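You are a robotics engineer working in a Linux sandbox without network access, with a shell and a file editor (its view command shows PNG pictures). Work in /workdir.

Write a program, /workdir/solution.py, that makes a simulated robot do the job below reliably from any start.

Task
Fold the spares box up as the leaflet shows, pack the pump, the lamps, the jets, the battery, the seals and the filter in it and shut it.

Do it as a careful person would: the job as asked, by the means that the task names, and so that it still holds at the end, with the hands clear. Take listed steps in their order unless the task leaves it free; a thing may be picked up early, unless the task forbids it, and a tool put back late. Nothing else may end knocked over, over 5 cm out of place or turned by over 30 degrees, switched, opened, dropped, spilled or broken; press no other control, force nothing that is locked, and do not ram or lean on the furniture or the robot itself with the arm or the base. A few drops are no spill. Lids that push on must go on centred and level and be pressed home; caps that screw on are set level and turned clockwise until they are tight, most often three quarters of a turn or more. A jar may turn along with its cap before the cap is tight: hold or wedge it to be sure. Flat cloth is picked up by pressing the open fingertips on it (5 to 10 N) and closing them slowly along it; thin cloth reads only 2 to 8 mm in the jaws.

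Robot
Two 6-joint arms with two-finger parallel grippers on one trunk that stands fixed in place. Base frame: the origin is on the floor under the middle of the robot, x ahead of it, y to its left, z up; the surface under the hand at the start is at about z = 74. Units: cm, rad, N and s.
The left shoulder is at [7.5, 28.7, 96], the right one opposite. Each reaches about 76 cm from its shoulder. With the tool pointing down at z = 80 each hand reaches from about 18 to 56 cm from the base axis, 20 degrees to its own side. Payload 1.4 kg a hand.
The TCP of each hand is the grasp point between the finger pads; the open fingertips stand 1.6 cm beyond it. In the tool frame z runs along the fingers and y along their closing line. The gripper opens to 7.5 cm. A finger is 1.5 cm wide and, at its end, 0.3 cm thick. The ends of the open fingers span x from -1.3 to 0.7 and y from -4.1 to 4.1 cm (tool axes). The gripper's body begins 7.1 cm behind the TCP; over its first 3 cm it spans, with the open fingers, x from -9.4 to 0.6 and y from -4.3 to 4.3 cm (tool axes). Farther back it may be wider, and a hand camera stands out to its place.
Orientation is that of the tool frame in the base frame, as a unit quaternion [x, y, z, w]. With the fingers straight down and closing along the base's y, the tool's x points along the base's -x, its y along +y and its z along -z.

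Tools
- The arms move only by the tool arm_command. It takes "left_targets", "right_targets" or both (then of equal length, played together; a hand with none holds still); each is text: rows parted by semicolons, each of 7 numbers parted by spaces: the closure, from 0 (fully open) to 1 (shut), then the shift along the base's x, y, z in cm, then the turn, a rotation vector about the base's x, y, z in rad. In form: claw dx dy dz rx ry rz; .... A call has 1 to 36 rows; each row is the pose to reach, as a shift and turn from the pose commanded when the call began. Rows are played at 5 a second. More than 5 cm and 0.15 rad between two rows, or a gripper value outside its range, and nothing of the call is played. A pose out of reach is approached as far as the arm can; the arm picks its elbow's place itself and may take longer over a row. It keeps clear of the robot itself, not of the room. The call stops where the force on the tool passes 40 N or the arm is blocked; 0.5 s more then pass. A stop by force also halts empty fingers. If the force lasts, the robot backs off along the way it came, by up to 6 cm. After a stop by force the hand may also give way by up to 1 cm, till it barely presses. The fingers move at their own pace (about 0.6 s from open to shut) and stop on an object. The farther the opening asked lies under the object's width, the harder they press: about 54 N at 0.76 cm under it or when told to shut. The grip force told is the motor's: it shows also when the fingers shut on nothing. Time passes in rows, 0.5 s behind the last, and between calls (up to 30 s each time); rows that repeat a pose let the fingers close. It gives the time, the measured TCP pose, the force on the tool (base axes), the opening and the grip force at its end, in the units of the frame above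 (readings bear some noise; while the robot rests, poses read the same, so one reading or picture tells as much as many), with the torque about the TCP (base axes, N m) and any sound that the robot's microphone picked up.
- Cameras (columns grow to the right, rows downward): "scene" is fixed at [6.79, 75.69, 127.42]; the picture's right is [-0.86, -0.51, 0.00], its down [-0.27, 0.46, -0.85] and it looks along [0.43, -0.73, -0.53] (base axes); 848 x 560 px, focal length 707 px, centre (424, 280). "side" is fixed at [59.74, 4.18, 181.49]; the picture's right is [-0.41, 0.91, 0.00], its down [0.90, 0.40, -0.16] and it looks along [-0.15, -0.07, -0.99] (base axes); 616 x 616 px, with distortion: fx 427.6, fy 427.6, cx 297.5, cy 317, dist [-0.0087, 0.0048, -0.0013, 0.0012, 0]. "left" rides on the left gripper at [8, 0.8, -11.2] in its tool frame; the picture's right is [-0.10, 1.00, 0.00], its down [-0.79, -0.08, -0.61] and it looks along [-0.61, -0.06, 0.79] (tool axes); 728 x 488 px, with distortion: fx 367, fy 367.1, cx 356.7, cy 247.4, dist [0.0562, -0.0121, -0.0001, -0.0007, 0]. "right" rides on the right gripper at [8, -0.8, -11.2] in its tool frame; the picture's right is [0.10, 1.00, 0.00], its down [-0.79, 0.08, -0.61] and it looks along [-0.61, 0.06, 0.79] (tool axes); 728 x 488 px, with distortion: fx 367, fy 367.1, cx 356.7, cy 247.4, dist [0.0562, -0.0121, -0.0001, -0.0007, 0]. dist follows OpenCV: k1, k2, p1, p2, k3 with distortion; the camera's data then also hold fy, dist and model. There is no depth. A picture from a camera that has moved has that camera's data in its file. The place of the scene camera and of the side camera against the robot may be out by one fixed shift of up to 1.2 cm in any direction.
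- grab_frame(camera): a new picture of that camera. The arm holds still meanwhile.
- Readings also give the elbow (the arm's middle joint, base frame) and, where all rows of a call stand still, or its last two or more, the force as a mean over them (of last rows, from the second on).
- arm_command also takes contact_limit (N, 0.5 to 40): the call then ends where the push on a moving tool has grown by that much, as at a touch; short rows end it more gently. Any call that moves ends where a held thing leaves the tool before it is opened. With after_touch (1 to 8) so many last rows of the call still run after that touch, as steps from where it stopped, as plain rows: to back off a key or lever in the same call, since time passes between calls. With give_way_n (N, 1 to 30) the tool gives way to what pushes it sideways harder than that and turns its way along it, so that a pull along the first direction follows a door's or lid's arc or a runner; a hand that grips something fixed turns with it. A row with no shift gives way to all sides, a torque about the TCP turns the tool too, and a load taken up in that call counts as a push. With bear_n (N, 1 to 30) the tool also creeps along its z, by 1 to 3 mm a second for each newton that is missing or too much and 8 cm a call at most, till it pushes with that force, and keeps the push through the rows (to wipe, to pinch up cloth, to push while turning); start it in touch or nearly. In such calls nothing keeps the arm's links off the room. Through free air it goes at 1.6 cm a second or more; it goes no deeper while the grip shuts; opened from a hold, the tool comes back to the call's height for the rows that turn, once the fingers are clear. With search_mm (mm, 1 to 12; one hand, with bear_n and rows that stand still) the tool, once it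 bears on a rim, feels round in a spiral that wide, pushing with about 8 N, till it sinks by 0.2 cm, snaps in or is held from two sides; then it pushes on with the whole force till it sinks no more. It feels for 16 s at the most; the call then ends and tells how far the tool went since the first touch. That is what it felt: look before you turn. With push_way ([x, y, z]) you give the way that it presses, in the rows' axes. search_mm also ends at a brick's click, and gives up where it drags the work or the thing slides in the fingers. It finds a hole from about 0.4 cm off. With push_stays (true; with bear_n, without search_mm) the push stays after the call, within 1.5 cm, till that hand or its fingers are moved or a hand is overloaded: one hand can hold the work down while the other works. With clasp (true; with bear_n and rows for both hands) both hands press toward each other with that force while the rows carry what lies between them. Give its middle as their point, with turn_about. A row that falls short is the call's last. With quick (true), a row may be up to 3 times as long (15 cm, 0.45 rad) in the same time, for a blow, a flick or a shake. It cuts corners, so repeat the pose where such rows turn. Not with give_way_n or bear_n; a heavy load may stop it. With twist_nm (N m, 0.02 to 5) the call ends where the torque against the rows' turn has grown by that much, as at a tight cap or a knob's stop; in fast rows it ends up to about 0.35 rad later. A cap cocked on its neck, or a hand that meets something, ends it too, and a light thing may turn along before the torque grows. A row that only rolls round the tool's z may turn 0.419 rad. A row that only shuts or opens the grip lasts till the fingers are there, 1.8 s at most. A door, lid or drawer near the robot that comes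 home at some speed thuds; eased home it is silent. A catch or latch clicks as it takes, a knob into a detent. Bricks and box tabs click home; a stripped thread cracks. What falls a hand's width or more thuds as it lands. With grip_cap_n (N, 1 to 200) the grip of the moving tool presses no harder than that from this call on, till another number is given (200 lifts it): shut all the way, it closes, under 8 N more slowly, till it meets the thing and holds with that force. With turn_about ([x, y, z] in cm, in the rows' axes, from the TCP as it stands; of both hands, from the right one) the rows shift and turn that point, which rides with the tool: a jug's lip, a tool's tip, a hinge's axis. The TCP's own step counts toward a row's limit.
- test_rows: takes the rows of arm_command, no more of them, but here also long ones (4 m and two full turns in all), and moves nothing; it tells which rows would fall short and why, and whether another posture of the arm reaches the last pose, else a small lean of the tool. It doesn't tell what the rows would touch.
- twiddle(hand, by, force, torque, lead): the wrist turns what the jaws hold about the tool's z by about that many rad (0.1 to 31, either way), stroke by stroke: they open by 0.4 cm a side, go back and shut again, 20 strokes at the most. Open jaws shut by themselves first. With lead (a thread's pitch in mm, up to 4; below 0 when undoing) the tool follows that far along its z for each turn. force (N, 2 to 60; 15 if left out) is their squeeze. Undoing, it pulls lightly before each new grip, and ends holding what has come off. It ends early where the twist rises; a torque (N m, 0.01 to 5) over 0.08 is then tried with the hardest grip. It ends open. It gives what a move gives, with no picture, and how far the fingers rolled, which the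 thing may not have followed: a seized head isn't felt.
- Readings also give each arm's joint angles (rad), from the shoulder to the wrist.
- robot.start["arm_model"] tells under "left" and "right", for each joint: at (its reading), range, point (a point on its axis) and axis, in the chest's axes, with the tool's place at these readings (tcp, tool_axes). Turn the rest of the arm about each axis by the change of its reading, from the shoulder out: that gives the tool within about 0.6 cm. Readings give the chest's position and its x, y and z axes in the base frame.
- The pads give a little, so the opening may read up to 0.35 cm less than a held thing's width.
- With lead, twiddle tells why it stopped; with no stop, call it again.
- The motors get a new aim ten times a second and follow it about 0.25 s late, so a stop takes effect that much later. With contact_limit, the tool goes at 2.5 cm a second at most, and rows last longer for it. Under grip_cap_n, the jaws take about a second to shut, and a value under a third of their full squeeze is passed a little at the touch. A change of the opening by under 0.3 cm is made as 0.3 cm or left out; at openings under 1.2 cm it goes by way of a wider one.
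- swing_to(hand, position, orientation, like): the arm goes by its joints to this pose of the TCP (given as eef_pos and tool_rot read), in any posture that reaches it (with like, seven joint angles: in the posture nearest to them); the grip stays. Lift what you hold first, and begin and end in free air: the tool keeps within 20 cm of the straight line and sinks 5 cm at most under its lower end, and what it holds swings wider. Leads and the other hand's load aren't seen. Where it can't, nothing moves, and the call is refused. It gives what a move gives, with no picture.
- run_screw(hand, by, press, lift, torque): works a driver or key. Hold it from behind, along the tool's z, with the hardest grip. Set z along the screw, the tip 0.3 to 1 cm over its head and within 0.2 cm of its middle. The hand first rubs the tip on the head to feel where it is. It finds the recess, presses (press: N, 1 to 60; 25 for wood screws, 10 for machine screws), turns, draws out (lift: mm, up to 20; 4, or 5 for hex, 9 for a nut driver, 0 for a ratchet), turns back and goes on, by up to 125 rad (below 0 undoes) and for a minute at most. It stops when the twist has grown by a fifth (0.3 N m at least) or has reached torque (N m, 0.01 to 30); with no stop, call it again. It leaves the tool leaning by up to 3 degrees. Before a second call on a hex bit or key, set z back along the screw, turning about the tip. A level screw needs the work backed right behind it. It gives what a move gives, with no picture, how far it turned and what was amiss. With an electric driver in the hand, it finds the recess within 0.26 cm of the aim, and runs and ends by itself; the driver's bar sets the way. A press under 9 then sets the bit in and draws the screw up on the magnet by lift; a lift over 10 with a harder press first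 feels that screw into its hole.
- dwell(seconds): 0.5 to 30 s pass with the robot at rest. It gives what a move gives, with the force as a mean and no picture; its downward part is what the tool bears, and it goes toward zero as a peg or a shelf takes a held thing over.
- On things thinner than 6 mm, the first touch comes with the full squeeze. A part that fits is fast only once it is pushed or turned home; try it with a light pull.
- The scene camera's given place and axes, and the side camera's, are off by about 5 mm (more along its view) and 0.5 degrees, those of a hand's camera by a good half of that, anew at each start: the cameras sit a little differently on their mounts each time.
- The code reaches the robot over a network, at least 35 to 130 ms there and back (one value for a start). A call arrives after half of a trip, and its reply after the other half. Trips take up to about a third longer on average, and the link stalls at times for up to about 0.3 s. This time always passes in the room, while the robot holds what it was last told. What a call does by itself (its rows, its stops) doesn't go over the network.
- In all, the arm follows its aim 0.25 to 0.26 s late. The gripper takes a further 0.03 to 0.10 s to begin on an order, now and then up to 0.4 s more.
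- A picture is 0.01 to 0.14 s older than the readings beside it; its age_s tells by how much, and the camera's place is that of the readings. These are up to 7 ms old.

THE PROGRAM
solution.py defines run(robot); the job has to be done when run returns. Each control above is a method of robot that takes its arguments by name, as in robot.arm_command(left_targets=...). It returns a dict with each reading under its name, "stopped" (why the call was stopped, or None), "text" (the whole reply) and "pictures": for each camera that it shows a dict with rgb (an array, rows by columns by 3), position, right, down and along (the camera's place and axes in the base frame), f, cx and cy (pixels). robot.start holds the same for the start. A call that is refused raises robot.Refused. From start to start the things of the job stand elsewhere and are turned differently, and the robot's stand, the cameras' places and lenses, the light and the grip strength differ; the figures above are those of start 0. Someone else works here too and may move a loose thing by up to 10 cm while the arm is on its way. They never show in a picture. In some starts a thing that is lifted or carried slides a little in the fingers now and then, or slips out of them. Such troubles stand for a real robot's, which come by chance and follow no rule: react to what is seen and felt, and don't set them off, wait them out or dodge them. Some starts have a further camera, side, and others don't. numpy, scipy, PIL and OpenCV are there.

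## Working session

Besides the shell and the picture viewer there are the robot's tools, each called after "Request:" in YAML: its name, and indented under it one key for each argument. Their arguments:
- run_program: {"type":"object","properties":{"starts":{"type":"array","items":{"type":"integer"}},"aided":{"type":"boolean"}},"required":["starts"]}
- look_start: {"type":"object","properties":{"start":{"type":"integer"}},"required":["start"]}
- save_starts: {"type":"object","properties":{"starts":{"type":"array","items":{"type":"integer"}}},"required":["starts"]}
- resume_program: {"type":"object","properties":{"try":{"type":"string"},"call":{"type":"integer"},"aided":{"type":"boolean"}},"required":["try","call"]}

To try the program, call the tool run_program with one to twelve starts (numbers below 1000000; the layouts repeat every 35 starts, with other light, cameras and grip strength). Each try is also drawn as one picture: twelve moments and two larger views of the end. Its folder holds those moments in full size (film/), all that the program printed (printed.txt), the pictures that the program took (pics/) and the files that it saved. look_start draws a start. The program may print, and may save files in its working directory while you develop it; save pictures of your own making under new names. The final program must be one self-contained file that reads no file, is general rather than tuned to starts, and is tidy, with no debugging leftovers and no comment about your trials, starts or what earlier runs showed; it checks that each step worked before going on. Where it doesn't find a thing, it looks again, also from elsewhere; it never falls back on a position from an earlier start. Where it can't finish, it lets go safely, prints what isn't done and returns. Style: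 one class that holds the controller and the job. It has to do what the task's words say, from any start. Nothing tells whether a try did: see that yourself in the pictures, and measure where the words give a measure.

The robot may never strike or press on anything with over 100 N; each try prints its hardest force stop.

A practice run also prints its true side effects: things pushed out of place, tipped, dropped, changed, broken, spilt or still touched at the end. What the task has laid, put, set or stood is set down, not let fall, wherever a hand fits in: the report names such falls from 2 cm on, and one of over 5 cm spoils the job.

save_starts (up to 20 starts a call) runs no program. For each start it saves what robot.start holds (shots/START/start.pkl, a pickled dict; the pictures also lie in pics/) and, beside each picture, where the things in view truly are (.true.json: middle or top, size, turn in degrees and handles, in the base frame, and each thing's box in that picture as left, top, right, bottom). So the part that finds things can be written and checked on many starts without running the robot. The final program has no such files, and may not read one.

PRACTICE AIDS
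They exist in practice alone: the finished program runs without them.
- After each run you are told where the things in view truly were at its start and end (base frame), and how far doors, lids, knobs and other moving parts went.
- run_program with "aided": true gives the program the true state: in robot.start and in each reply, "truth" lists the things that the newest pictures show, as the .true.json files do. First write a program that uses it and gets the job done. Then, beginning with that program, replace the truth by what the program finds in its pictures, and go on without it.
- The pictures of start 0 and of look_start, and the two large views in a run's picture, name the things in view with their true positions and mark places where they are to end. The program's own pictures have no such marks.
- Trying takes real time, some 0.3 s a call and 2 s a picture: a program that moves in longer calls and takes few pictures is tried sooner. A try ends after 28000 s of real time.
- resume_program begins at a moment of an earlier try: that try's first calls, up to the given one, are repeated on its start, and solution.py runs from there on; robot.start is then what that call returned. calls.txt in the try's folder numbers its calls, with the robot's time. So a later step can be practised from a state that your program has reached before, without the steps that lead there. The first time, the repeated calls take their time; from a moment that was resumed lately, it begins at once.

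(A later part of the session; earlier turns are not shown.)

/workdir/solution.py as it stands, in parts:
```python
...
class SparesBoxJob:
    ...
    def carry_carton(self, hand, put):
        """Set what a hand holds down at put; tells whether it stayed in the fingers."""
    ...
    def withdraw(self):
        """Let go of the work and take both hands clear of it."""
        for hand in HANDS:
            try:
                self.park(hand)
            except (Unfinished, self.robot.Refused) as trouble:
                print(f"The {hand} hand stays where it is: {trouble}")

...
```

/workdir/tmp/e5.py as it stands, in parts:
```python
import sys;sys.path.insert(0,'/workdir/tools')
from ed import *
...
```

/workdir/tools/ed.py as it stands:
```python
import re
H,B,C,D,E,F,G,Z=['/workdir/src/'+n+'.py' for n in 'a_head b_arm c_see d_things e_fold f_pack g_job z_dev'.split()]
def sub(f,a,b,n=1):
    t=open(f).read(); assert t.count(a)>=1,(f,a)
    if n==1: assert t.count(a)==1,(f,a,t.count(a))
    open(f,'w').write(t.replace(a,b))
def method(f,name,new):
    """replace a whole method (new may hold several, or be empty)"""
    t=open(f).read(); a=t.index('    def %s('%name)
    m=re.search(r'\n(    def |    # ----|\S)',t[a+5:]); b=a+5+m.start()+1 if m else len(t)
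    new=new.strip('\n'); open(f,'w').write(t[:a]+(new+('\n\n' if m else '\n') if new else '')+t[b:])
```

```bash
cd /workdir && cat src/d_things.py src/f_pack.py
```

```text
    # ---------------------------------------------------------------- the table and the cartons in pictures

    def laid_flat(self, view, grid):
        """The logarithm of a picture's colours at the points of a grid, and which of them it shows."""
        pixels = project(view, grid).astype(np.float32)
        seen = (cv2.remap(view["clear"], pixels, None, cv2.INTER_LINEAR) > 0.99) & (apply(inverse(view["pose"]), grid)[..., 2] > 1)
        return np.log(cv2.remap(view["rgb"], pixels, None, cv2.INTER_LINEAR) + 6), seen

    def find_table(self, views):
        """The table's front edge and its two ends: the first straight lines on the way out from the blank."""
        xs, ys = np.arange(14, 60, 0.4), np.arange(-72, 72, 0.4)
        steps = [[], []]
        for view in views:
            colour, seen = self.laid_flat(view, table_grid(xs, ys, TABLE))
            seen &= cv2.dilate((colour[..., 0] - colour[..., 2] > 0.2).astype(np.uint8), np.ones((5, 5))) == 0
            for axis in (0, 1):
                step = np.linalg.norm(np.roll(colour, 1, axis) - np.roll(colour, -1, axis), axis=2)
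                step = cv2.dilate(step, np.ones((3, 1) if axis == 0 else (1, 3)))
                steps[axis].append(np.where(np.roll(seen, 2, axis) & np.roll(seen, -2, axis), step > 0.13, np.nan))

        def first(places, marks):
            count = np.isfinite(marks).sum(0)
            ends = np.flatnonzero((count < 15) | (np.nansum(marks, 0) > 0.55 * count))
            return places[ends[0] if len(ends) else -1]

        near = xs < self.box[0, 3] + 5
        front = first(xs[near][::-1], np.hstack(steps[0]).T[np.tile(abs(ys) < 50, len(views))][:, near][:, ::-1])
        marks = np.vstack([step[xs > front + 2] for step in steps[1]])
        blank = self.obstacles()[:, 1]
        right, left = ys < min(-35, blank.min() - 3), ys > max(35, blank.max() + 3)
        return front - 0.7, first(ys[right][::-1], marks[:, right][:, ::-1]), first(ys[left], marks[:, left])

    def shades(self, view):
        """A picture laid flat over the table: a grid, what of it is seen, and its colour and brightness against the table's."""
        front, right, left = self.table
        ys = np.arange(min(right, left - TABLE_LENGTH) - 1, max(left, right + TABLE_LENGTH) + 1, 0.16)
        grid = table_grid(np.arange(front, 86, 0.16), ys, TABLE + 1.5)
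        colour, seen = self.laid_flat(view, grid)
        chroma, level = colour[..., ::2] - colour[..., 1:2], colour.mean(2)
        grey = seen & (np.linalg.norm(chroma, axis=2) < 0.2)
        grey &= abs(level - np.percentile(level[grey], 35)) < 0.3 if grey.sum() > 100 else True
        white, usual = (np.median(chroma[grey], 0), np.median(level[grey])) if grey.sum() > 100 else (0, level.mean())
        weight, total = (cv2.blur(cv2.blur((grey * x).astype(np.float32), (75, 75)), (75, 75)) for x in (1, level - usual))
        near = seen & (np.linalg.norm(grid - self.box[:3, 3], axis=2) < 30) & bool(self.locked)
        seen[near] = ~self.covered(panel_frames(self.box, self.folds), view["pose"][:3, 3], grid[near], 0.3)[0]
        return {"grid": grid, "seen": seen, "chroma": chroma - white, "level": level - usual - total / (weight + 0.02)}

    def patches(self, view, name):
        """The patches of a carton's colour over the table: their points, and which of these border on something hidden."""
        hue, strength = CARTONS[name][1], np.linalg.norm(view["chroma"], axis=2)
        if hue is None:
            # On the table it is told by its brightness; in the shade of the box it is the only grey thing.
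            boxed = (abs(apply(inverse(self.box), view["grid"])[..., :2]) < (9.3, 7.6)).all(2) & bool(self.locked)
            mask = (strength < 0.17) & (view["level"] > np.where(boxed, -0.4, 0.36))
        else:
            mask = (view["chroma"] @ unit(hue) > 0.972 * strength) & (strength > 0.38 * np.linalg.norm(hue) - 0.06)
        mask = (mask & view["seen"]).astype(np.uint8)
        lettering = cv2.morphologyEx(mask, cv2.MORPH_CLOSE, np.ones((9, 9))) & (strength < 0.25)
        mask = cv2.morphologyEx(mask | lettering, cv2.MORPH_CLOSE, np.ones((5, 5)))
        count, labels, stats, _ = cv2.connectedComponentsWithStats(cv2.morphologyEx(mask, cv2.MORPH_OPEN, np.ones((4, 4))))
        cut = cv2.dilate((~view["seen"]).astype(np.uint8), np.ones((7, 7))) > 0
        return [(view["grid"][labels == k], cut[labels == k]) for k in range(1, count) if 3.5 < stats[k, 4] * 0.16 ** 2 < 70]

    def fit_carton(self, view, name, points, cut, size):
        """The pose of a carton of this size whose outline fits a patch, and the misfit."""
        eye, corners = view["pose"][:3, 3], block(size)
        angles = np.arange(32) * np.pi / 16
        ways = np.array([np.cos(angles), np.sin(angles), 0 * angles])
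        whole = ~cut[(points @ ways).argmax(0)]
        reach = (points @ ways).max(0) + 0.05

        def placed(x):
            frame = pose((*x[:2], TABLE), rot("z", x[2]))
            return shifted(frame, (0, 0, CARD * self.in_box(frame)))

        def misses(x):
            rays = apply(placed(x), corners) - eye
            extent = (eye + rays * (points[0, 2] - eye[2]) / rays[:, 2:]) @ ways
            top, outer = extent[1::2].max(0), extent.max(0)
            likely = top if CARTONS[name][1] is None else outer
            miss = reach - np.clip(reach, top, outer) + 0.25 * (reach - likely)
            return np.where(whole, miss, np.maximum(miss, 0))

        fits = [least_squares(misses, np.r_[points.mean(0)[:2], yaw], loss="soft_l1", f_scale=0.15, x_scale=(1, 1, 25), max_nfev=15)
                for yaw in (0, 45, 90, 135)]
        best = min(fits, key=lambda fit: fit.cost)
        return placed(best.x), np.sqrt(np.mean(best.fun ** 2)) + 0.5 * (1 - whole.mean())

    def spot(self, view, name):
        """A carton as one view shows it, lying flat or on its edge, or None."""
        length, width, height = CARTONS[name][0]
        found = []
        for points, cut in self.patches(view, name):
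            for size, odd in (((length, width, height), 0.0), ((length, height, width), 0.15)):
                frame, misfit = self.fit_carton(view, name, points, cut, size)
                found.append({"pose": frame, "size": size, "misfit": misfit + odd})
                if misfit < 0.2 or misfit > 1.5:
                    break
        best = min(found, key=lambda carton: carton["misfit"], default=None)
        return best if best and best["misfit"] < 0.7 else None

    def in_box(self, frame):
        x, y, _ = apply(inverse(self.box), frame[:3, 3])
        return bool(self.locked and abs(x) < 10 and abs(y) < 7.6)

    def note_cartons(self, views, names=CARTONS):
        """Take over where these views show the cartons best; tells which were seen."""
        doubts = {}
        for view in views:
            view = {**view, **self.shades(view)}
            for name in names:
                carton = self.spot(view, name)
                doubt = carton["misfit"] + np.linalg.norm(gap(view["pose"], carton["pose"])[:3]) / 300 if carton else np.inf
                if doubt < doubts.get(name, 0.65):
                    doubts[name], self.cartons[name] = doubt, carton
        return set(doubts)

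    def look_inside(self, names):
        """Look down into the box from two places; tells which of these cartons were seen."""
        self.park("left")
        seen = set()
        for x in (-1, 5):
            if len(seen) < len(names):
                self.travel("right", self.box @ pose((x, -1, 13), rot("y", -8) @ DOWN), 0)
                seen |= self.note_cartons(self.look("right")[:1], [name for name in names if name not in seen])
        return seen

    def search(self, name):
        """Look for a carton in the box, then with the fixed cameras, then with each hand's from several places."""
        if self.locked and self.look_inside([name]):
            return
        for hand in HANDS:
            self.park(hand)
        if self.note_cartons([self.view(camera) for camera in (*self.fixed, *HANDS)], [name]):
            return
        last = self.cartons[name]["pose"][1, 3] if name in self.cartons else 0
        for hand in HANDS if last > 0 else HANDS[::-1]:
            way = 1 if hand == "left" else -1
            for x, y, turn, lean in ((36, 46, 0, 0), (54, 44, 0, 25), (54, 20, -10, 30), (36, 16, -30, 0), (40, 34, -80, 0)):
                self.travel(hand, pose((x, way * y, TABLE + 22), rot("z", way * turn) @ rot("y", -lean) @ DOWN), 0)
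                if self.note_cartons([self.view(hand)], [name]):
                    return self.park(hand)
            self.park(hand)
        raise Unfinished(f"the {name} isn't to be seen")

    # ---------------------------------------------------------------- moving the cartons

    def grips(self, size, rough):
        """Ways to take a carton, in its own frame, the easiest first: (tool pose, span between the fingers)."""
        options = []
        for lean in (0, 10, 20, 30, 39, 46, 51, 55, 57, -12, -22, -32, -42):
            height = np.interp(abs(lean), (10, 46, 57), (0.6, 0.9, 1.35))
            awkward = rough and not -20 < lean < 35
            for turn in (0, 180, 90, 270):
                deep, wide = size[:2] if turn % 180 == 0 else size[1::-1]
                for skew in (0, 12, -12, 25, -25, 38, -38) if awkward else (0,):
                    span = wide * np.cos(np.radians(skew)) + min(deep, 4) * abs(np.sin(np.radians(skew)))
                    for back in (0, deep / 5, deep / 2.7) if awkward else (0,):
                        frame = rot("z", turn + skew)
                        grip = pose(frame @ (-back, 0, height), frame @ rot("y", -lean) @ DOWN, TIP)
                        if span < 6.1:
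                            options.append((0.03 * abs(lean) + 0.05 * abs(skew) + back + 0.7 * (turn % 180 > 0), grip, span))
        return [option[1:] for option in sorted(options, key=lambda option: option[0])]

    def is_free(self, name, place, margin):
        """Whether a carton at this pose keeps a margin from the others."""
        points = apply(place, block(self.cartons[name]["size"], 0.8))
        return not any((abs(apply(inverse(other["pose"]), points)[:, :2]) < np.array(other["size"][:2]) / 2 + margin).all(1).any()
                       for key, other in self.cartons.items() if key != name)

    def box_places(self, leeway, name, hand):
        """Poses for a carton in the box, its own place first: the left hand fills the back row, the right the front."""
        lane, turn = CARTONS[name][2:]
        half = block(self.cartons[name]["size"])[-1, :2][::-1 if turn else 1]
        low, high = (-7.4, -5.5) + half, (7.4, 6.6) - half
        own = np.array([lane, (high if hand == "left" else low)[1], CARD])
        spots = cuboid(np.linspace(low[0], high[0], 9), np.linspace(low[1], high[1], 5), (CARD,))
        spots = sorted([*spots, *(own + cuboid((0, -0.4, 0.4), (0, -0.4, 0.4), (0,)))], key=lambda spot: np.linalg.norm(spot - own))
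        places = [self.box @ pose(spot, rot("z", turn)) for spot in spots if np.linalg.norm(spot - own) < leeway]
        places = [place for place in places if self.is_free(name, place, 0.3)][:8]
        return lambda grip: [place @ pose(rotation=rot("z", flip)) for place in places for flip in (0, 180)]

    def table_places(self, name, hand):
        """Poses for a carton on the table, aside from the work and handy for its arm."""
        front, right, left = self.table
        spots = cuboid(np.arange(max(front + 6, 27), 62, 2), np.arange(right + 5, left - 4.9, 1.5), (TABLE,))
        spots = spots[~self.in_the_way(spots, 4.0) & ((abs(spots[:, 1]) > 32) | (spots[:, 0] < 44))]
        for key, other in self.cartons.items():
            spots = spots[(np.linalg.norm(spots - other["pose"][:3, 3], axis=1) > 7.5) | (key == name)]
        reach = np.linalg.norm((spots - self.chain[hand]["points"][0])[:, :2], axis=1)
        cost = np.maximum(reach - 42, 0) + 0.25 * np.linalg.norm(spots - self.cartons[name]["pose"][:3, 3], axis=1)
        spots = spots[np.argsort(cost)][reach[np.argsort(cost)] < 56][:60:3]
        return lambda grip: [pose(spot, rot("z", self.bearing(hand, spot) + turn + 180 - heading(grip)))
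                             for turn in (0, 40, -40) for spot in spots]

    def in_the_way(self, points, margin):
        """Which points lie where the blank and the hands beside it will be."""
        if self.locked:
            return within(_symmetric([(13, -14.0), (13, 31.0)]), apply(inverse(self.box), points), margin)
        room = _symmetric([(11, -25.0), (19, -17.0), (19, 29.0), (11, 37.5)])
        stands = [self.station(work) for work in ("far side", "near side")][::self.mirror]
        way = [blend(self.box, stands[0], share) for share in np.linspace(0, 1, 6)]
        return np.any([within(room, apply(inverse(frame), points), margin) for frame in way + stands], 0)

    def plan_move(self, name, leeway=None):
        """A hand, a grip and a goal for a carton, or None: on the table, or within leeway of its own place in the box."""
        def gets_to(hand, target):
            return self.reaches(hand, target, -0.6) and all(self.hover(hand, target, rise) is not None for rise in (2.2, 5, 8))

        carton, points = self.cartons[name], self.obstacles(name)
        # A hand comes straight down, so it also has to keep out from under the lid, which may stand a little higher or lower.
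        lid = points[points[:, 2] > TABLE + 9] + self.box[:3, 1]
        points = np.vstack([points, *(lid - (0, 0, drop) for drop in range(-1, 18, 2))])
        points = points[points[:, 2] > TABLE + 0.45]
        distances = {hand: np.linalg.norm((carton["pose"][:3, 3] - self.chain[hand]["points"][0])[:2]) for hand in HANDS}
        for hand in sorted(HANDS, key=distances.get):
            places = self.box_places(leeway, name, hand) if leeway else self.table_places(name, hand)
            for grip, span in self.grips(carton["size"], not leeway) if distances[hand] < 75 else ():
                pick = carton["pose"] @ grip
                if np.linalg.norm((apply(pick, (0, 0, -22)) - self.chain[hand]["points"][0])[:2]) > 58 or not gets_to(hand, pick):
                    continue
                opening = next((w for w in np.minimum(span + np.array([3, 2, 1.2]), OPENING) if clearance(pick, w, points) > 0.3), None)
                for goal in places(grip) if opening else ():
                    if clearance(goal @ grip, span + 0.8, points) > 0.15 and gets_to(hand, goal @ grip):
                        return {"hand": hand, "grip": grip, "span": span, "opening": opening, "goal": goal}
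        return None

    def close_in(self, name, leeway):
        """Go over a carton and look at it until it lies as the plan takes it to."""
        for _ in range(6):
            plan = (leeway and self.plan_move(name, leeway)) or self.plan_move(name)
            if plan is None:
                raise Unfinished(f"there is no way to take the {name}")
            hand, before = plan["hand"], self.cartons[name]
            self.park(OTHER[hand])
            self.travel(hand, self.above(hand, before["pose"] @ plan["grip"], 8), 0)
            self.take_stock(hand)
            if not self.note_cartons([self.view(hand)], [name]):
                self.search(name)
                continue
            carton = self.cartons[name]
            turn = wrap(heading(carton["pose"]) - heading(before["pose"]), 180)
            carton["pose"] = pose(carton["pose"][:3, 3], rot("z", heading(before["pose"]) + turn))
            if (abs(turn) < 10 and np.linalg.norm(gap(carton["pose"], before["pose"])[:3]) < 1.5 and carton["size"] == before["size"]
                    and self.reaches(hand, carton["pose"] @ plan["grip"], -0.6)):
                return plan
        raise Unfinished(f"the {name} can't be made out")

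    def move_carton(self, name, leeway=None):
        """Carry a carton into the box, or else to a handy place on the table, and see where it lies then."""
        plan = self.close_in(name, leeway)
        hand, grip, goal = plan["hand"], plan["grip"], plan["goal"]
        pick = self.cartons[name]["pose"] @ grip
        self.move(hand, 1 - plan["opening"] / OPENING, self.above(hand, pick, 5), self.above(hand, pick, 2.2), step=2)
        self.lower(hand, pick, 2.2)
        self.move(hand, 1, grip_cap_n=30)
        carton = self.cartons.pop(name)
        try:
            if self.carry_carton(hand, goal @ grip):
                carton["pose"] = goal
        except Unfinished:
            self.carry_carton(hand, pick)
        self.cartons[name] = carton
        self.move(hand, 1 - (max(self.width(hand), 1.5) + 1.0) / OPENING)
        self.move(hand, self.above(hand, self.aim(hand), max(2, TABLE + 10 - apply(self.aim(hand), TIP)[2])))
        self.move(hand, 0)
        if not self.note_cartons([self.view(hand)], [name]):
            self.search(name)

    def carry_carton(self, hand, put):
        """Set what a hand holds down at put; tells whether it stayed in the fingers."""
        def holds():
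            return self.width(hand) > 1.0

        boxed = self.in_box(put)
        hover = self.above(hand, put, 8.5 if boxed else 3)
        for _ in range(3):
            if not holds() or not self.travel(hand, hover, 1, lowest=5):
                break
        if holds() and boxed:
            before = self.box
            self.look(hand)
            put = self.box @ inverse(before) @ put
            self.move(hand, self.above(hand, put, 8.5), self.above(hand, put, 2.6), step=2)
        if not holds():
            return False
        self.lower(hand, shifted(put, (0, 0, -0.3)), 2.9)
        return holds()

    def clear_table(self):
        """Set aside the cartons that lie where the folding will go on."""
        for name in CARTONS:
            if name not in self.cartons:
                self.search(name)
        for _ in range(14):
            names = [name for name, carton in self.cartons.items()
                     if self.in_the_way(apply(carton["pose"], block(carton["size"])), 0.0).any()]
            if not names:
                return
            self.move_carton(next((name for name in names if self.plan_move(name)), names[0]))
        raise Unfinished("the cartons stay in the way")

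    def stowed(self, name):
        """Whether a carton lies in the box where neither the lid's flap nor its wings come down."""
        carton = self.cartons[name]
        x, y, _ = apply(inverse(self.box) @ carton["pose"], block(carton["size"])).T
        return self.in_box(carton["pose"]) and abs(x).max() < 9.0 and y.min() > -6.55

    def pack(self, name):
        for leeway in (1.3, 1.3, 3, 20, 20, 20):
            self.move_carton(name, leeway)
            if self.in_box(self.cartons[name]["pose"]) and (self.stowed(name) or leeway > 3 or not self.plan_move(name, 3)):
                return
        raise Unfinished(f"the {name} doesn't get into the box")

    def check_packing(self):
        """Look into the box and pack again what has left it or lies in the lid's way."""
        for attempt in range(4):
            for name in set(CARTONS) - self.look_inside(list(CARTONS)):
                try:
                    self.search(name)
                except Unfinished as trouble:
                    print(f"Going on although {trouble}: it was last seen in the box.")
            amiss = [name for name, carton in self.cartons.items() if not self.in_box(carton["pose"])
                     or (attempt == 0 and not self.stowed(name) and self.plan_move(name, 3))]
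            if not amiss:
                return
            for name in amiss:
                self.pack(name)
        raise Unfinished("the cartons don't stay in the box")
```

```bash
cd /workdir && cat > tmp/e6.py <<'E'
import sys;sys.path.insert(0,'/workdir/tools')
from ed import *
sub(F,'''            self.carry_carton(hand, pick)
        self.cartons[name] = carton
''','''            self.carry_carton(hand, pick)
        finally:
            self.cartons[name] = carton
''')
sub(G,'''        except (Unfinished, self.robot.Refused) as trouble:
            print(f"Once more, since {trouble}.")''','''        except Exception as trouble:
            print(f"Once more, since {trouble}.")''')
sub(G,'''            except (Unfinished, self.robot.Refused) as trouble:
                print(f"Stopped:''','''            except Exception as trouble:
                print(f"Stopped:''')
E
python3 tmp/e6.py && python3 tools/build.py && tail -65 solution.py && wc solution.py && python3 -m pyflakes solution.py 2>/dev/null; grep -n "say(\|truth\|open(\|pickle" solution.py; awk 'length>145' solution.py | wc -l; python3 -c "import solution"
```

```text
2055 lines
            amiss = [name for name, carton in self.cartons.items() if not self.in_box(carton["pose"])
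                     or (attempt == 0 and not self.stowed(name) and self.plan_move(name, 3))]
            if not amiss:
                return
            for name in amiss:
                self.pack(name)
        raise Unfinished("the cartons don't stay in the box")

    # ---------------------------------------------------------------- the job

    def steps(self):
        """The job in the leaflet's order; the sides are named as the leaflet names them."""
        yield "finding the blank and the cartons", self.survey
        yield "making room on the table", self.clear_table
        sides = ((self.mirror, "right"), (-self.mirror, "left"))
        for side, word in sides:
            yield f"the {word} side", partial(self.raise_flap, ("side", side))
            yield f"the {word} front ear", partial(self.fold_ear, ("front ear", side))
        yield "the front wall with its top and the inner wall", self.fold_front
        for side, word in sides:
            yield f"the {word} back ear", partial(self.fold_ear, ("back ear", side))
        for side, word in sides:
            yield f"the {word} wing", partial(self.raise_flap, ("wing", side))
        yield "the lid's flap", self.fold_flap
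        yield "the back wall", self.raise_back
        for name in CARTONS:
            yield f"packing the {name}", partial(self.pack, name)
        yield "seeing that all is packed", self.check_packing
        yield "shutting the lid", self.shut_lid

    def withdraw(self):
        """Let go of the work and take both hands clear of it."""
        for hand in HANDS:
            try:
                self.park(hand)
            except (Unfinished, self.robot.Refused) as trouble:
                print(f"The {hand} hand stays where it is: {trouble}")

    def attempt(self, step):
        """Do a step; if it fails, stand back, look at the box afresh and do it once more."""
        try:
            step()
        except Exception as trouble:
            print(f"Once more, since {trouble}.")
            self.withdraw()
            if self.table is not None:
                self.travel("right", self.overlook("right", 18), 0)
                self.look("right")
            step()

    def run(self):
        steps = self.steps()
        for title, step in steps:
            try:
                self.attempt(step)
            except Exception as trouble:
                print(f"Stopped: {trouble}. Not done: {'; '.join([title] + [title for title, _ in steps])}.")
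                break
        else:
            print("The box is folded, packed and shut.")
        self.withdraw()


def run(robot):
    SparesBoxJob(robot).run()
  2054  13728 113253 solution.py
3
```

Request:
run_program:
  starts: [105,108,111,114,117,119,123,126,129,132,136,139]

```text
start 105: the program ran to its end; ended at 1142 s after 687 calls; force stops 0; side effects: none; picture: runs/130_start105/film.png
truly, at the start (base frame, cm): spares box middle [48.6, -3.1, 74.1], turned 12.0 degrees; pump middle [38.9, 40.3, 75.0], turned -166.0 degrees; spares box inside top [48.6, -2.9, 74.3], turned 12.0 degrees; lamps middle [66.6, 22.5, 74.8], turned -5.0 degrees; jets middle [44.0, 34.9, 74.9], turned -174.0 degrees; battery middle [47.0, -28.8, 75.0], turned 62.0 degrees; seals middle [31.8, -30.3, 74.8], turned -78.0 degrees; filter middle [57.1, -44.1, 75.0], turned -160.0 degrees; spares box left front ear middle [38.4, -16.3, 74.1], turned to -0.0 degrees (shut 90.0, open 0.0); spares box left side middle [36.1, -5.8, 74.1], turned to 0.0 degrees (shut 90.0, open 0.0); spares box front wall middle [50.9, -13.6, 74.1], turned to -0.0 degrees (shut 90.0, open 0.0); spares box wall top middle [51.6, -16.6, 74.1], turned to -0.0 degrees (shut 90.0, open 0.0); spares box inner wall middle [52.2, -19.4, 74.1], turned to -0.0 degrees (shut 90.0, open 0.0); spares box left back ear middle [33.8, 4.7, 74.1], turned to 0.0 degrees (shut 90.0, open 0.0); spares box lid flap middle [41.9, 27.2, 74.1], turned to 0.0 degrees (shut 90.0, open 0.0); spares box back wall middle [46.3, 7.5, 74.1], turned to -0.0 degrees (shut 90.0, open 0.0)
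truly, at the end (base frame, cm): spares box middle [39.1, 0.4, 74.1], turned -4.0 degrees; pump middle [34.8, 5.0, 75.3], turned 177.0 degrees; spares box inside top [39.1, 0.6, 74.3], turned -4.0 degrees; lamps middle [40.9, 4.2, 75.1], turned -93.0 degrees; jets middle [45.7, 4.3, 75.2], turned 87.0 degrees; battery middle [33.7, -1.5, 75.3], turned 86.0 degrees; seals middle [39.5, -2.7, 75.1], turned -93.0 degrees; filter middle [44.6, -3.5, 75.3], turned -94.0 degrees; spares box wall top middle [38.6, -7.4, 79.5], turned to 86.2 degrees (shut 90.0, open 0.0); spares box left back ear middle [32.4, 8.7, 76.8], turned to 89.5 degrees (shut 90.0, open 0.0); spares box left front ear middle [31.4, -6.9, 76.8], turned to 89.6 degrees (shut 90.0, open 0.0); spares box front wall middle [38.5, -7.8, 76.8], turned to 89.5 degrees (shut 90.0, open 0.0); spares box inner wall middle [38.6, -7.1, 76.9], turned to 93.1 degrees (shut 90.0, open 0.0); spares box back wall middle [39.7, 8.6, 76.8], turned to 87.7 degrees (shut 90.0, open 0.0); spares box lid flap middle [38.6, -6.6, 76.6], turned to 85.0 degrees (shut 90.0, open 0.0); spares box right front ear middle [45.7, -7.9, 76.8], turned to 89.6 degrees (shut 90.0, open 0.0)
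truly, parts that move: spares box left front ear turns from 90 (shut) to 0 (open) degrees: -0 at the start, -17.6 to 152.3 on the way, 89.6 at the end; spares box left side turns from 90 (shut) to 0 (open) degrees: 0 at the start, 0 to 144 on the way, 89.7 at the end; spares box front wall turns from 90 (shut) to 0 (open) degrees: -0 at the start, -0 to 90.5 on the way, 89.5 at the end; spares box wall top turns from 90 (shut) to 0 (open) degrees: -0 at the start, -0.2 to 97.3 on the way, 86.2 at the end; spares box inner wall turns from 90 (shut) to 0 (open) degrees: -0 at the start, -0.5 to 105.2 on the way, 93.1 at the end; spares box left back ear turns from 90 (shut) to 0 (open) degrees: 0 at the start, -17.9 to 152.1 on the way, 89.5 at the end; spares box lid flap turns from 90 (shut) to 0 (open) degrees: 0 at the start, -0.1 to 120.8 on the way, 85 at the end; spares box back wall turns from 90 (shut) to 0 (open) degrees: -0 at the start, -1.4 to 90.5 on the way, 87.7 at the end
The box is folded, packed and shut.

start 108: the program ran to its end; ended at 1249 s after 740 calls; force stops 0; side effects: none; picture: runs/130_start108/film.png
truly, at the start (base frame, cm): spares box middle [43.2, 12.3, 74.1], turned 1.0 degrees; pump middle [71.0, 42.9, 75.0], turned -44.0 degrees; spares box inside top [43.2, 12.5, 74.3], turned 1.0 degrees; lamps middle [43.8, 57.4, 74.8], turned 38.0 degrees; jets middle [60.2, 52.0, 74.9], turned -36.0 degrees; battery middle [39.5, -32.0, 75.0], turned 125.0 degrees; seals middle [36.9, -20.9, 74.8], turned 42.0 degrees; filter middle [50.5, -15.8, 75.0], turned -66.0 degrees; spares box left back ear middle [30.2, 22.8, 74.1], turned to 0.0 degrees (shut 90.0, open 0.0); spares box left lid wing middle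 [31.0, 33.5, 74.1], turned to 0.0 degrees (shut 90.0, open 0.0); spares box back wall middle [43.0, 23.1, 74.1], turned to -0.0 degrees (shut 90.0, open 0.0); spares box lid middle [42.8, 33.4, 74.1], turned to 0.0 degrees (shut 90.0, open 0.0); spares box left side middle [30.4, 12.1, 74.1], turned to 0.0 degrees (shut 90.0, open 0.0); spares box lid flap middle [42.6, 43.3, 74.1], turned to 0.0 degrees (shut 90.0, open 0.0); spares box right lid wing middle [54.5, 34.0, 74.1], turned to 0.0 degrees (shut 90.0, open 0.0); spares box right back ear middle [55.8, 23.3, 74.1], turned to 0.0 degrees (shut 90.0, open 0.0)
truly, at the end (base frame, cm): spares box middle [39.2, -0.2, 74.1], turned -5.0 degrees; pump middle [34.9, 5.0, 75.3], turned 175.0 degrees; spares box inside top [39.2, -0.1, 74.3], turned -5.0 degrees; lamps middle [41.0, 3.6, 75.1], turned -95.0 degrees; jets middle [45.5, 3.4, 75.2], turned -94.0 degrees; battery middle [33.9, -1.9, 75.3], turned -95.0 degrees; seals middle [39.3, -4.2, 75.1], turned 85.0 degrees; filter middle [44.9, -3.6, 75.3], turned -95.0 degrees; spares box wall top middle [38.6, -8.1, 79.5], turned to 84.5 degrees (shut 90.0, open 0.0); spares box left front ear middle [31.4, -7.5, 76.8], turned to 89.6 degrees (shut 90.0, open 0.0); spares box front wall middle [38.5, -8.4, 76.8], turned to 89.5 degrees (shut 90.0, open 0.0); spares box inner wall middle [38.6, -7.7, 76.9], turned to 94.7 degrees (shut 90.0, open 0.0); spares box left back ear middle [32.6, 8.2, 76.8], turned to 89.5 degrees (shut 90.0, open 0.0); spares box lid flap middle [38.6, -7.2, 76.6], turned to 85.1 degrees (shut 90.0, open 0.0); spares box back wall middle [39.9, 8.0, 76.8], turned to 87.7 degrees (shut 90.0, open 0.0); spares box lid middle [39.3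, 0.5, 79.1], turned to 94.7 degrees (shut 90.0, open 0.0)
truly, parts that move: spares box left back ear turns from 90 (shut) to 0 (open) degrees: 0 at the start, -19.4 to 152.6 on the way, 89.5 at the end; spares box left lid wing turns from 90 (shut) to 0 (open) degrees: 0 at the start, 0 to 147.3 on the way, 88.1 at the end; spares box back wall turns from 90 (shut) to 0 (open) degrees: -0 at the start, -1.4 to 90.5 on the way, 87.7 at the end; spares box lid turns from 90 (shut) to 0 (open) degrees: 0 at the start, -1.4 to 94.7 on the way, 94.7 at the end; spares box left side turns from 90 (shut) to 0 (open) degrees: 0 at the start, 0 to 144.6 on the way, 89.7 at the end; spares box lid flap turns from 90 (shut) to 0 (open) degrees: 0 at the start, 0 to 124 on the way, 85.1 at the end; spares box right lid wing turns from 90 (shut) to 0 (open) degrees: 0 at the start, 0 to 150.8 on the way, 88.3 at the end; spares box right back ear turns from 90 (shut) to 0 (open) degrees: 0 at the start, -29.5 to 150 on the way, 89.5 at the end
The box is folded, packed and shut.

start 111: the program ran to its end; ended at 1268 s after 786 calls; force stops 0; side effects: none; picture: runs/130_start111/film.png
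truly, at the start (base frame, cm): spares box middle [45.8, -2.4, 74.1], turned 33.0 degrees; pump middle [34.6, 44.2, 75.0], turned 47.0 degrees; spares box inside top [45.7, -2.2, 74.3], turned 33.0 degrees; lamps middle [47.3, 34.5, 74.8], turned 33.0 degrees; jets middle [42.8, 42.3, 74.9], turned 107.0 degrees; battery middle [43.3, -37.3, 75.0], turned 143.0 degrees; seals middle [64.4, -37.7, 74.8], turned 180.0 degrees; filter middle [64.2, -21.8, 75.0], turned 54.0 degrees; spares box lid flap middle [28.8, 23.5, 74.1], turned to 0.0 degrees (shut 90.0, open 0.0); spares box right lid wing middle [43.9, 22.0, 74.1], turned to 0.0 degrees (shut 90.0, open 0.0); spares box left front ear middle [41.0, -18.4, 74.1], turned to -0.0 degrees (shut 90.0, open 0.0); spares box lid middle [34.2, 15.3, 74.1], turned to -0.0 degrees (shut 90.0, open 0.0)
truly, at the end (base frame, cm): spares box middle [38.4, -0.9, 74.1], turned -4.0 degrees; spares box inside top [38.4, -0.7, 74.3], turned -4.0 degrees; spares box wall top middle [37.8, -8.7, 79.5], turned to 84.7 degrees (shut 90.0, open 0.0); spares box front wall middle [37.8, -9.1, 76.8], turned to 89.5 degrees (shut 90.0, open 0.0); spares box inner wall middle [37.8, -8.4, 76.9], turned to 94.5 degrees (shut 90.0, open 0.0); spares box lid flap middle [37.9, -7.9, 76.6], turned to 85.0 degrees (shut 90.0, open 0.0); spares box back wall middle [39.0, 7.3, 76.8], turned to 87.7 degrees (shut 90.0, open 0.0); spares box left lid wing middle [28.7, 0.3, 77.1], turned to 88.1 degrees (shut 90.0, open 0.0); spares box lid middle [38.4, -0.2, 79.1], turned to 94.7 degrees (shut 90.0, open 0.0); spares box left side middle [28.2, -0.2, 76.8], turned to 89.7 degrees (shut 90.0, open 0.0); spares box right side middle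 [48.5, -1.6, 76.8], turned to 90.4 degrees (shut 90.0, open 0.0); spares box right lid wing middle [48.1, -1.2, 77.1], turned to 88.3 degrees (shut 90.0, open 0.0)
truly, parts that move: spares box lid flap turns from 90 (shut) to 0 (open) degrees: 0 at the start, -0.1 to 113.7 on the way, 85 at the end; spares box right lid wing turns from 90 (shut) to 0 (open) degrees: 0 at the start, 0 to 150.7 on the way, 88.3 at the end; spares box left front ear turns from 90 (shut) to 0 (open) degrees: -0 at the start, -19.7 to 152.1 on the way, 89.6 at the end; spares box lid turns from 90 (shut) to 0 (open) degrees: -0 at the start, -0.5 to 94.7 on the way, 94.7 at the end; spares box left side turns from 90 (shut) to 0 (open) degrees: 0 at the start, 0 to 144.8 on the way, 89.7 at the end; spares box left lid wing turns from 90 (shut) to 0 (open) degrees: 0 at the start, 0 to 144.8 on the way, 88.1 at the end; spares box back wall turns from 90 (shut) to 0 (open) degrees: -0 at the start, -2.7 to 90.5 on the way, 87.7 at the end; spares box right back ear turns from 90 (shut) to 0 (open) degrees: 0 at the start, -27.8 to 152.6 on the way, 89.5 at the end
The box is folded, packed and shut.

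start 114: the program ran to its end; ended at 1201 s after 715 calls; force stops 4, the hardest at 40 N; side effects: none; picture: runs/130_start114/film.png
truly, at the start (base frame, cm): spares box middle [46.5, -9.6, 74.1], turned -31.0 degrees; pump middle [41.3, 30.5, 75.0], turned 97.0 degrees; spares box inside top [46.6, -9.5, 74.3], turned -31.0 degrees; lamps middle [38.7, 21.6, 74.8], turned -145.0 degrees; jets middle [39.6, 47.3, 74.9], turned -106.0 degrees; battery middle [57.8, -39.0, 75.0], turned 176.0 degrees; seals middle [36.3, -31.5, 74.8], turned 133.0 degrees; filter middle [46.5, -48.7, 75.0], turned -49.0 degrees; spares box left side middle [35.5, -3.1, 74.1], turned to 0.0 degrees (shut 90.0, open 0.0); spares box left back ear middle [41.0, 6.1, 74.1], turned to 0.0 degrees (shut 90.0, open 0.0); spares box left front ear middle [30.0, -12.4, 74.1], turned to -0.0 degrees (shut 90.0, open 0.0); spares box left lid wing middle [47.3, 14.8, 74.1], turned to 0.0 degrees (shut 90.0, open 0.0); spares box back wall middle [52.0, -0.3, 74.1], turned to -0.0 degrees (shut 90.0, open 0.0); spares box front wall middle [41.0, -19.0, 74.1], turned to -0.0 degrees (shut 90.0, open 0.0); spares box inner wall middle [37.9, -24.1, 74.1], turned to -0.0 degrees (shut 90.0, open 0.0); spares box wall top middle [39.4, -21.5, 74.1], turned to -0.0 degrees (shut 90.0, open 0.0)
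truly, at the end (base frame, cm): spares box middle [39.8, -0.8, 74.1], turned -5.0 degrees; pump middle [35.3, 3.9, 75.3], turned -5.0 degrees; spares box inside top [39.8, -0.6, 74.3], turned -5.0 degrees; lamps middle [41.5, 3.2, 75.1], turned 85.0 degrees; battery middle [34.4, -2.7, 75.3], turned -96.0 degrees; seals middle [39.9, -4.8, 75.1], turned -96.0 degrees; filter middle [45.5, -4.4, 75.3], turned 84.0 degrees; spares box wall top middle [39.0, -8.6, 79.5], turned to 84.0 degrees (shut 90.0, open 0.0); spares box left front ear middle [31.9, -8.0, 76.8], turned to 89.6 degrees (shut 90.0, open 0.0); spares box left back ear middle [33.3, 7.7, 76.8], turned to 89.5 degrees (shut 90.0, open 0.0); spares box front wall middle [39.0, -8.9, 76.8], turned to 89.5 degrees (shut 90.0, open 0.0); spares box inner wall middle [39.1, -8.2, 76.9], turned to 95.2 degrees (shut 90.0, open 0.0); spares box lid flap middle [39.1, -7.8, 76.6], turned to 85.1 degrees (shut 90.0, open 0.0); spares box back wall middle [40.5, 7.4, 76.8], turned to 87.8 degrees (shut 90.0, open 0.0); spares box right front ear middle [46.2, -9.3, 76.8], turned to 89.6 degrees (shut 90.0, open 0.0); spares box right back ear middle [47.6, 6.4, 76.8], turned to 89.5 degrees (shut 90.0, open 0.0)
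truly, parts that move: spares box left side turns from 90 (shut) to 0 (open) degrees: 0 at the start, 0 to 142.4 on the way, 90.2 at the end; spares box left back ear turns from 90 (shut) to 0 (open) degrees: 0 at the start, -13.4 to 151.4 on the way, 89.5 at the end; spares box left front ear turns from 90 (shut) to 0 (open) degrees: -0 at the start, -13.2 to 152.5 on the way, 89.6 at the end; spares box left lid wing turns from 90 (shut) to 0 (open) degrees: 0 at the start, 0 to 148.1 on the way, 88.1 at the end; spares box back wall turns from 90 (shut) to 0 (open) degrees: -0 at the start, -2.4 to 90.5 on the way, 87.8 at the end; spares box front wall turns from 90 (shut) to 0 (open) degrees: -0 at the start, -0 to 90.5 on the way, 89.5 at the end; spares box inner wall turns from 90 (shut) to 0 (open) degrees: -0 at the start, -0.1 to 109.8 on the way, 95.2 at the end; spares box wall top turns from 90 (shut) to 0 (open) degrees: -0 at the start, -0.4 to 97.4 on the way, 84 at the end
The box is folded, packed and shut.

start 117: the program ran to its end; ended at 1202 s after 708 calls; force stops 1, the hardest at 40 N; side effects: none; picture: runs/130_start117/film.png
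truly, at the start (base frame, cm): spares box middle [49.8, 10.9, 74.1], turned 146.0 degrees; pump middle [32.4, 30.5, 75.0], turned -161.0 degrees; spares box inside top [49.7, 10.8, 74.3], turned 146.0 degrees; lamps middle [43.4, 38.9, 74.8], turned 114.0 degrees; jets middle [58.9, 39.9, 74.9], turned -109.0 degrees; battery middle [30.3, -27.4, 75.0], turned 12.0 degrees; seals middle [52.3, -27.1, 74.8], turned -141.0 degrees; filter middle [68.6, -27.1, 75.0], turned -96.0 degrees; spares box lid middle [37.9, -6.5, 74.1], turned to 0.0 degrees (shut 90.0, open 0.0); spares box right side middle [39.2, 18.1, 74.1], turned to 0.0 degrees (shut 90.0, open 0.0); spares box lid flap middle [32.4, -14.7, 74.1], turned to 0.0 degrees (shut 90.0, open 0.0); spares box right lid wing middle [28.0, -0.2, 74.1], turned to 0.0 degrees (shut 90.0, open 0.0); spares box right back ear middle [33.1, 9.2, 74.1], turned to 0.0 degrees (shut 90.0, open 0.0); spares box right front ear middle [45.2, 27.0, 74.1], turned to -0.0 degrees (shut 90.0, open 0.0); spares box back wall middle [43.7, 2.0, 74.1], turned to -0.0 degrees (shut 90.0, open 0.0); spares box left lid wing middle [47.4, -13.4, 74.1], turned to 0.0 degrees (shut 90.0, open 0.0)
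truly, at the end (base frame, cm): spares box middle [39.2, 1.1, 74.1], turned -175.0 degrees; spares box inside top [39.2, 0.9, 74.3], turned -175.0 degrees; lamps middle [39.8, 4.1, 75.1], turned 95.0 degrees; jets middle [44.6, 4.7, 75.2], turned -84.0 degrees; battery middle [34.4, -2.2, 75.3], turned 95.0 degrees; seals middle [40.1, -3.2, 75.1], turned -85.0 degrees; filter middle [45.3, -2.8, 75.3], turned 95.0 degrees; spares box wall top middle [38.4, 8.9, 79.5], turned to 87.4 degrees (shut 90.0, open 0.0); spares box right front ear middle [31.2, 8.2, 76.8], turned to 89.6 degrees (shut 90.0, open 0.0); spares box front wall middle [38.4, 9.2, 76.8], turned to 89.5 degrees (shut 90.0, open 0.0); spares box right back ear middle [32.7, -7.4, 76.8], turned to 89.5 degrees (shut 90.0, open 0.0); spares box inner wall middle [38.5, 8.5, 76.9], turned to 91.8 degrees (shut 90.0, open 0.0); spares box lid flap middle [38.5, 8.0, 76.6], turned to 85.0 degrees (shut 90.0, open 0.0); spares box back wall middle [40.0, -7.2, 76.8], turned to 87.7 degrees (shut 90.0, open 0.0); spares box left front ear middle [45.6, 9.6, 76.8], turned to 89.6 degrees (shut 90.0, open 0.0); spares box lid middle [39.2, 0.4, 79.1], turned to 94.7 degrees (shut 90.0, open 0.0)
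truly, parts that move: spares box lid turns from 90 (shut) to 0 (open) degrees: 0 at the start, -0.4 to 94.8 on the way, 94.7 at the end; spares box right side turns from 90 (shut) to 0 (open) degrees: 0 at the start, 0 to 146 on the way, 89.7 at the end; spares box lid flap turns from 90 (shut) to 0 (open) degrees: 0 at the start, -0.1 to 125.1 on the way, 85 at the end; spares box right lid wing turns from 90 (shut) to 0 (open) degrees: 0 at the start, 0 to 149.5 on the way, 88.5 at the end; spares box right back ear turns from 90 (shut) to 0 (open) degrees: 0 at the start, -23.2 to 153.5 on the way, 89.5 at the end; spares box right front ear turns from 90 (shut) to 0 (open) degrees: -0 at the start, -22.9 to 151.6 on the way, 89.6 at the end; spares box back wall turns from 90 (shut) to 0 (open) degrees: -0 at the start, -2 to 90.5 on the way, 87.7 at the end; spares box left lid wing turns from 90 (shut) to 0 (open) degrees: 0 at the start, 0 to 150.3 on the way, 88.1 at the end
The box is folded, packed and shut.

start 119: the program ran to its end; ended at 1161 s after 686 calls; force stops 0; side effects: none; picture: runs/130_start119/film.png
truly, at the start (base frame, cm): spares box middle [45.7, -4.0, 74.1], turned 15.0 degrees; pump middle [52.8, 29.7, 75.0], turned -47.0 degrees; spares box inside top [45.6, -3.8, 74.3], turned 15.0 degrees; lamps middle [68.7, 38.9, 74.8], turned 93.0 degrees; jets middle [70.9, 29.8, 74.9], turned -110.0 degrees; battery middle [53.7, -37.9, 75.0], turned -178.0 degrees; seals middle [34.4, -34.3, 74.8], turned -135.0 degrees; filter middle [43.7, -43.4, 75.0], turned 138.0 degrees; spares box left front ear middle [36.0, -17.6, 74.1], turned to -0.0 degrees (shut 90.0, open 0.0); spares box left side middle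 [33.2, -7.2, 74.1], turned to 0.0 degrees (shut 90.0, open 0.0); spares box front wall middle [48.4, -14.5, 74.1], turned to -0.0 degrees (shut 90.0, open 0.0); spares box wall top middle [49.1, -17.3, 74.1], turned to -0.0 degrees (shut 90.0, open 0.0); spares box inner wall middle [49.9, -20.2, 74.1], turned to -0.0 degrees (shut 90.0, open 0.0); spares box left back ear middle [30.6, 3.2, 74.1], turned to 0.0 degrees (shut 90.0, open 0.0); spares box lid flap middle [37.9, 26.0, 74.1], turned to 0.0 degrees (shut 90.0, open 0.0); spares box back wall middle [42.9, 6.5, 74.1], turned to -0.0 degrees (shut 90.0, open 0.0)
truly, at the end (base frame, cm): spares box middle [39.7, -0.7, 74.1], turned -5.0 degrees; pump middle [35.2, 4.3, 75.3], turned 175.0 degrees; spares box inside top [39.8, -0.5, 74.3], turned -5.0 degrees; lamps middle [42.1, 3.0, 75.1], turned 84.0 degrees; jets middle [46.8, 2.8, 75.2], turned 86.0 degrees; battery middle [34.2, -2.3, 75.3], turned -95.0 degrees; seals middle [39.8, -3.9, 75.1], turned -95.0 degrees; filter middle [45.4, -4.2, 75.3], turned -95.0 degrees; spares box left back ear middle [33.2, 7.7, 76.8], turned to 89.5 degrees (shut 90.0, open 0.0); spares box wall top middle [39.1, -8.5, 79.5], turned to 84.6 degrees (shut 90.0, open 0.0); spares box left front ear middle [31.9, -7.9, 76.8], turned to 89.6 degrees (shut 90.0, open 0.0); spares box back wall middle [40.5, 7.5, 76.8], turned to 87.7 degrees (shut 90.0, open 0.0); spares box front wall middle [39.0, -8.9, 76.8], turned to 89.5 degrees (shut 90.0, open 0.0); spares box inner wall middle [39.1, -8.2, 76.9], turned to 94.6 degrees (shut 90.0, open 0.0); spares box lid flap middle [39.1, -7.7, 76.6], turned to 85.1 degrees (shut 90.0, open 0.0); spares box right front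 ear middle [46.2, -9.1, 76.8], turned to 89.6 degrees (shut 90.0, open 0.0)
truly, parts that move: spares box left front ear turns from 90 (shut) to 0 (open) degrees: -0 at the start, -16.8 to 151.9 on the way, 89.6 at the end; spares box left side turns from 90 (shut) to 0 (open) degrees: 0 at the start, 0 to 143.7 on the way, 89.7 at the end; spares box front wall turns from 90 (shut) to 0 (open) degrees: -0 at the start, -0 to 90.5 on the way, 89.5 at the end; spares box wall top turns from 90 (shut) to 0 (open) degrees: -0 at the start, -0.4 to 97.4 on the way, 84.6 at the end; spares box inner wall turns from 90 (shut) to 0 (open) degrees: -0 at the start, -0.5 to 110 on the way, 94.6 at the end; spares box left back ear turns from 90 (shut) to 0 (open) degrees: 0 at the start, -17 to 151.4 on the way, 89.5 at the end; spares box lid flap turns from 90 (shut) to 0 (open) degrees: 0 at the start, -0.1 to 121.6 on the way, 85.1 at the end; spares box back wall turns from 90 (shut) to 0 (open) degrees: -0 at the start, -1.3 to 90.5 on the way, 87.7 at the end
The box is folded, packed and shut.

start 123: the program ran to its end; ended at 1031 s after 617 calls; force stops 0; side effects: none; picture: runs/130_start123/film.png
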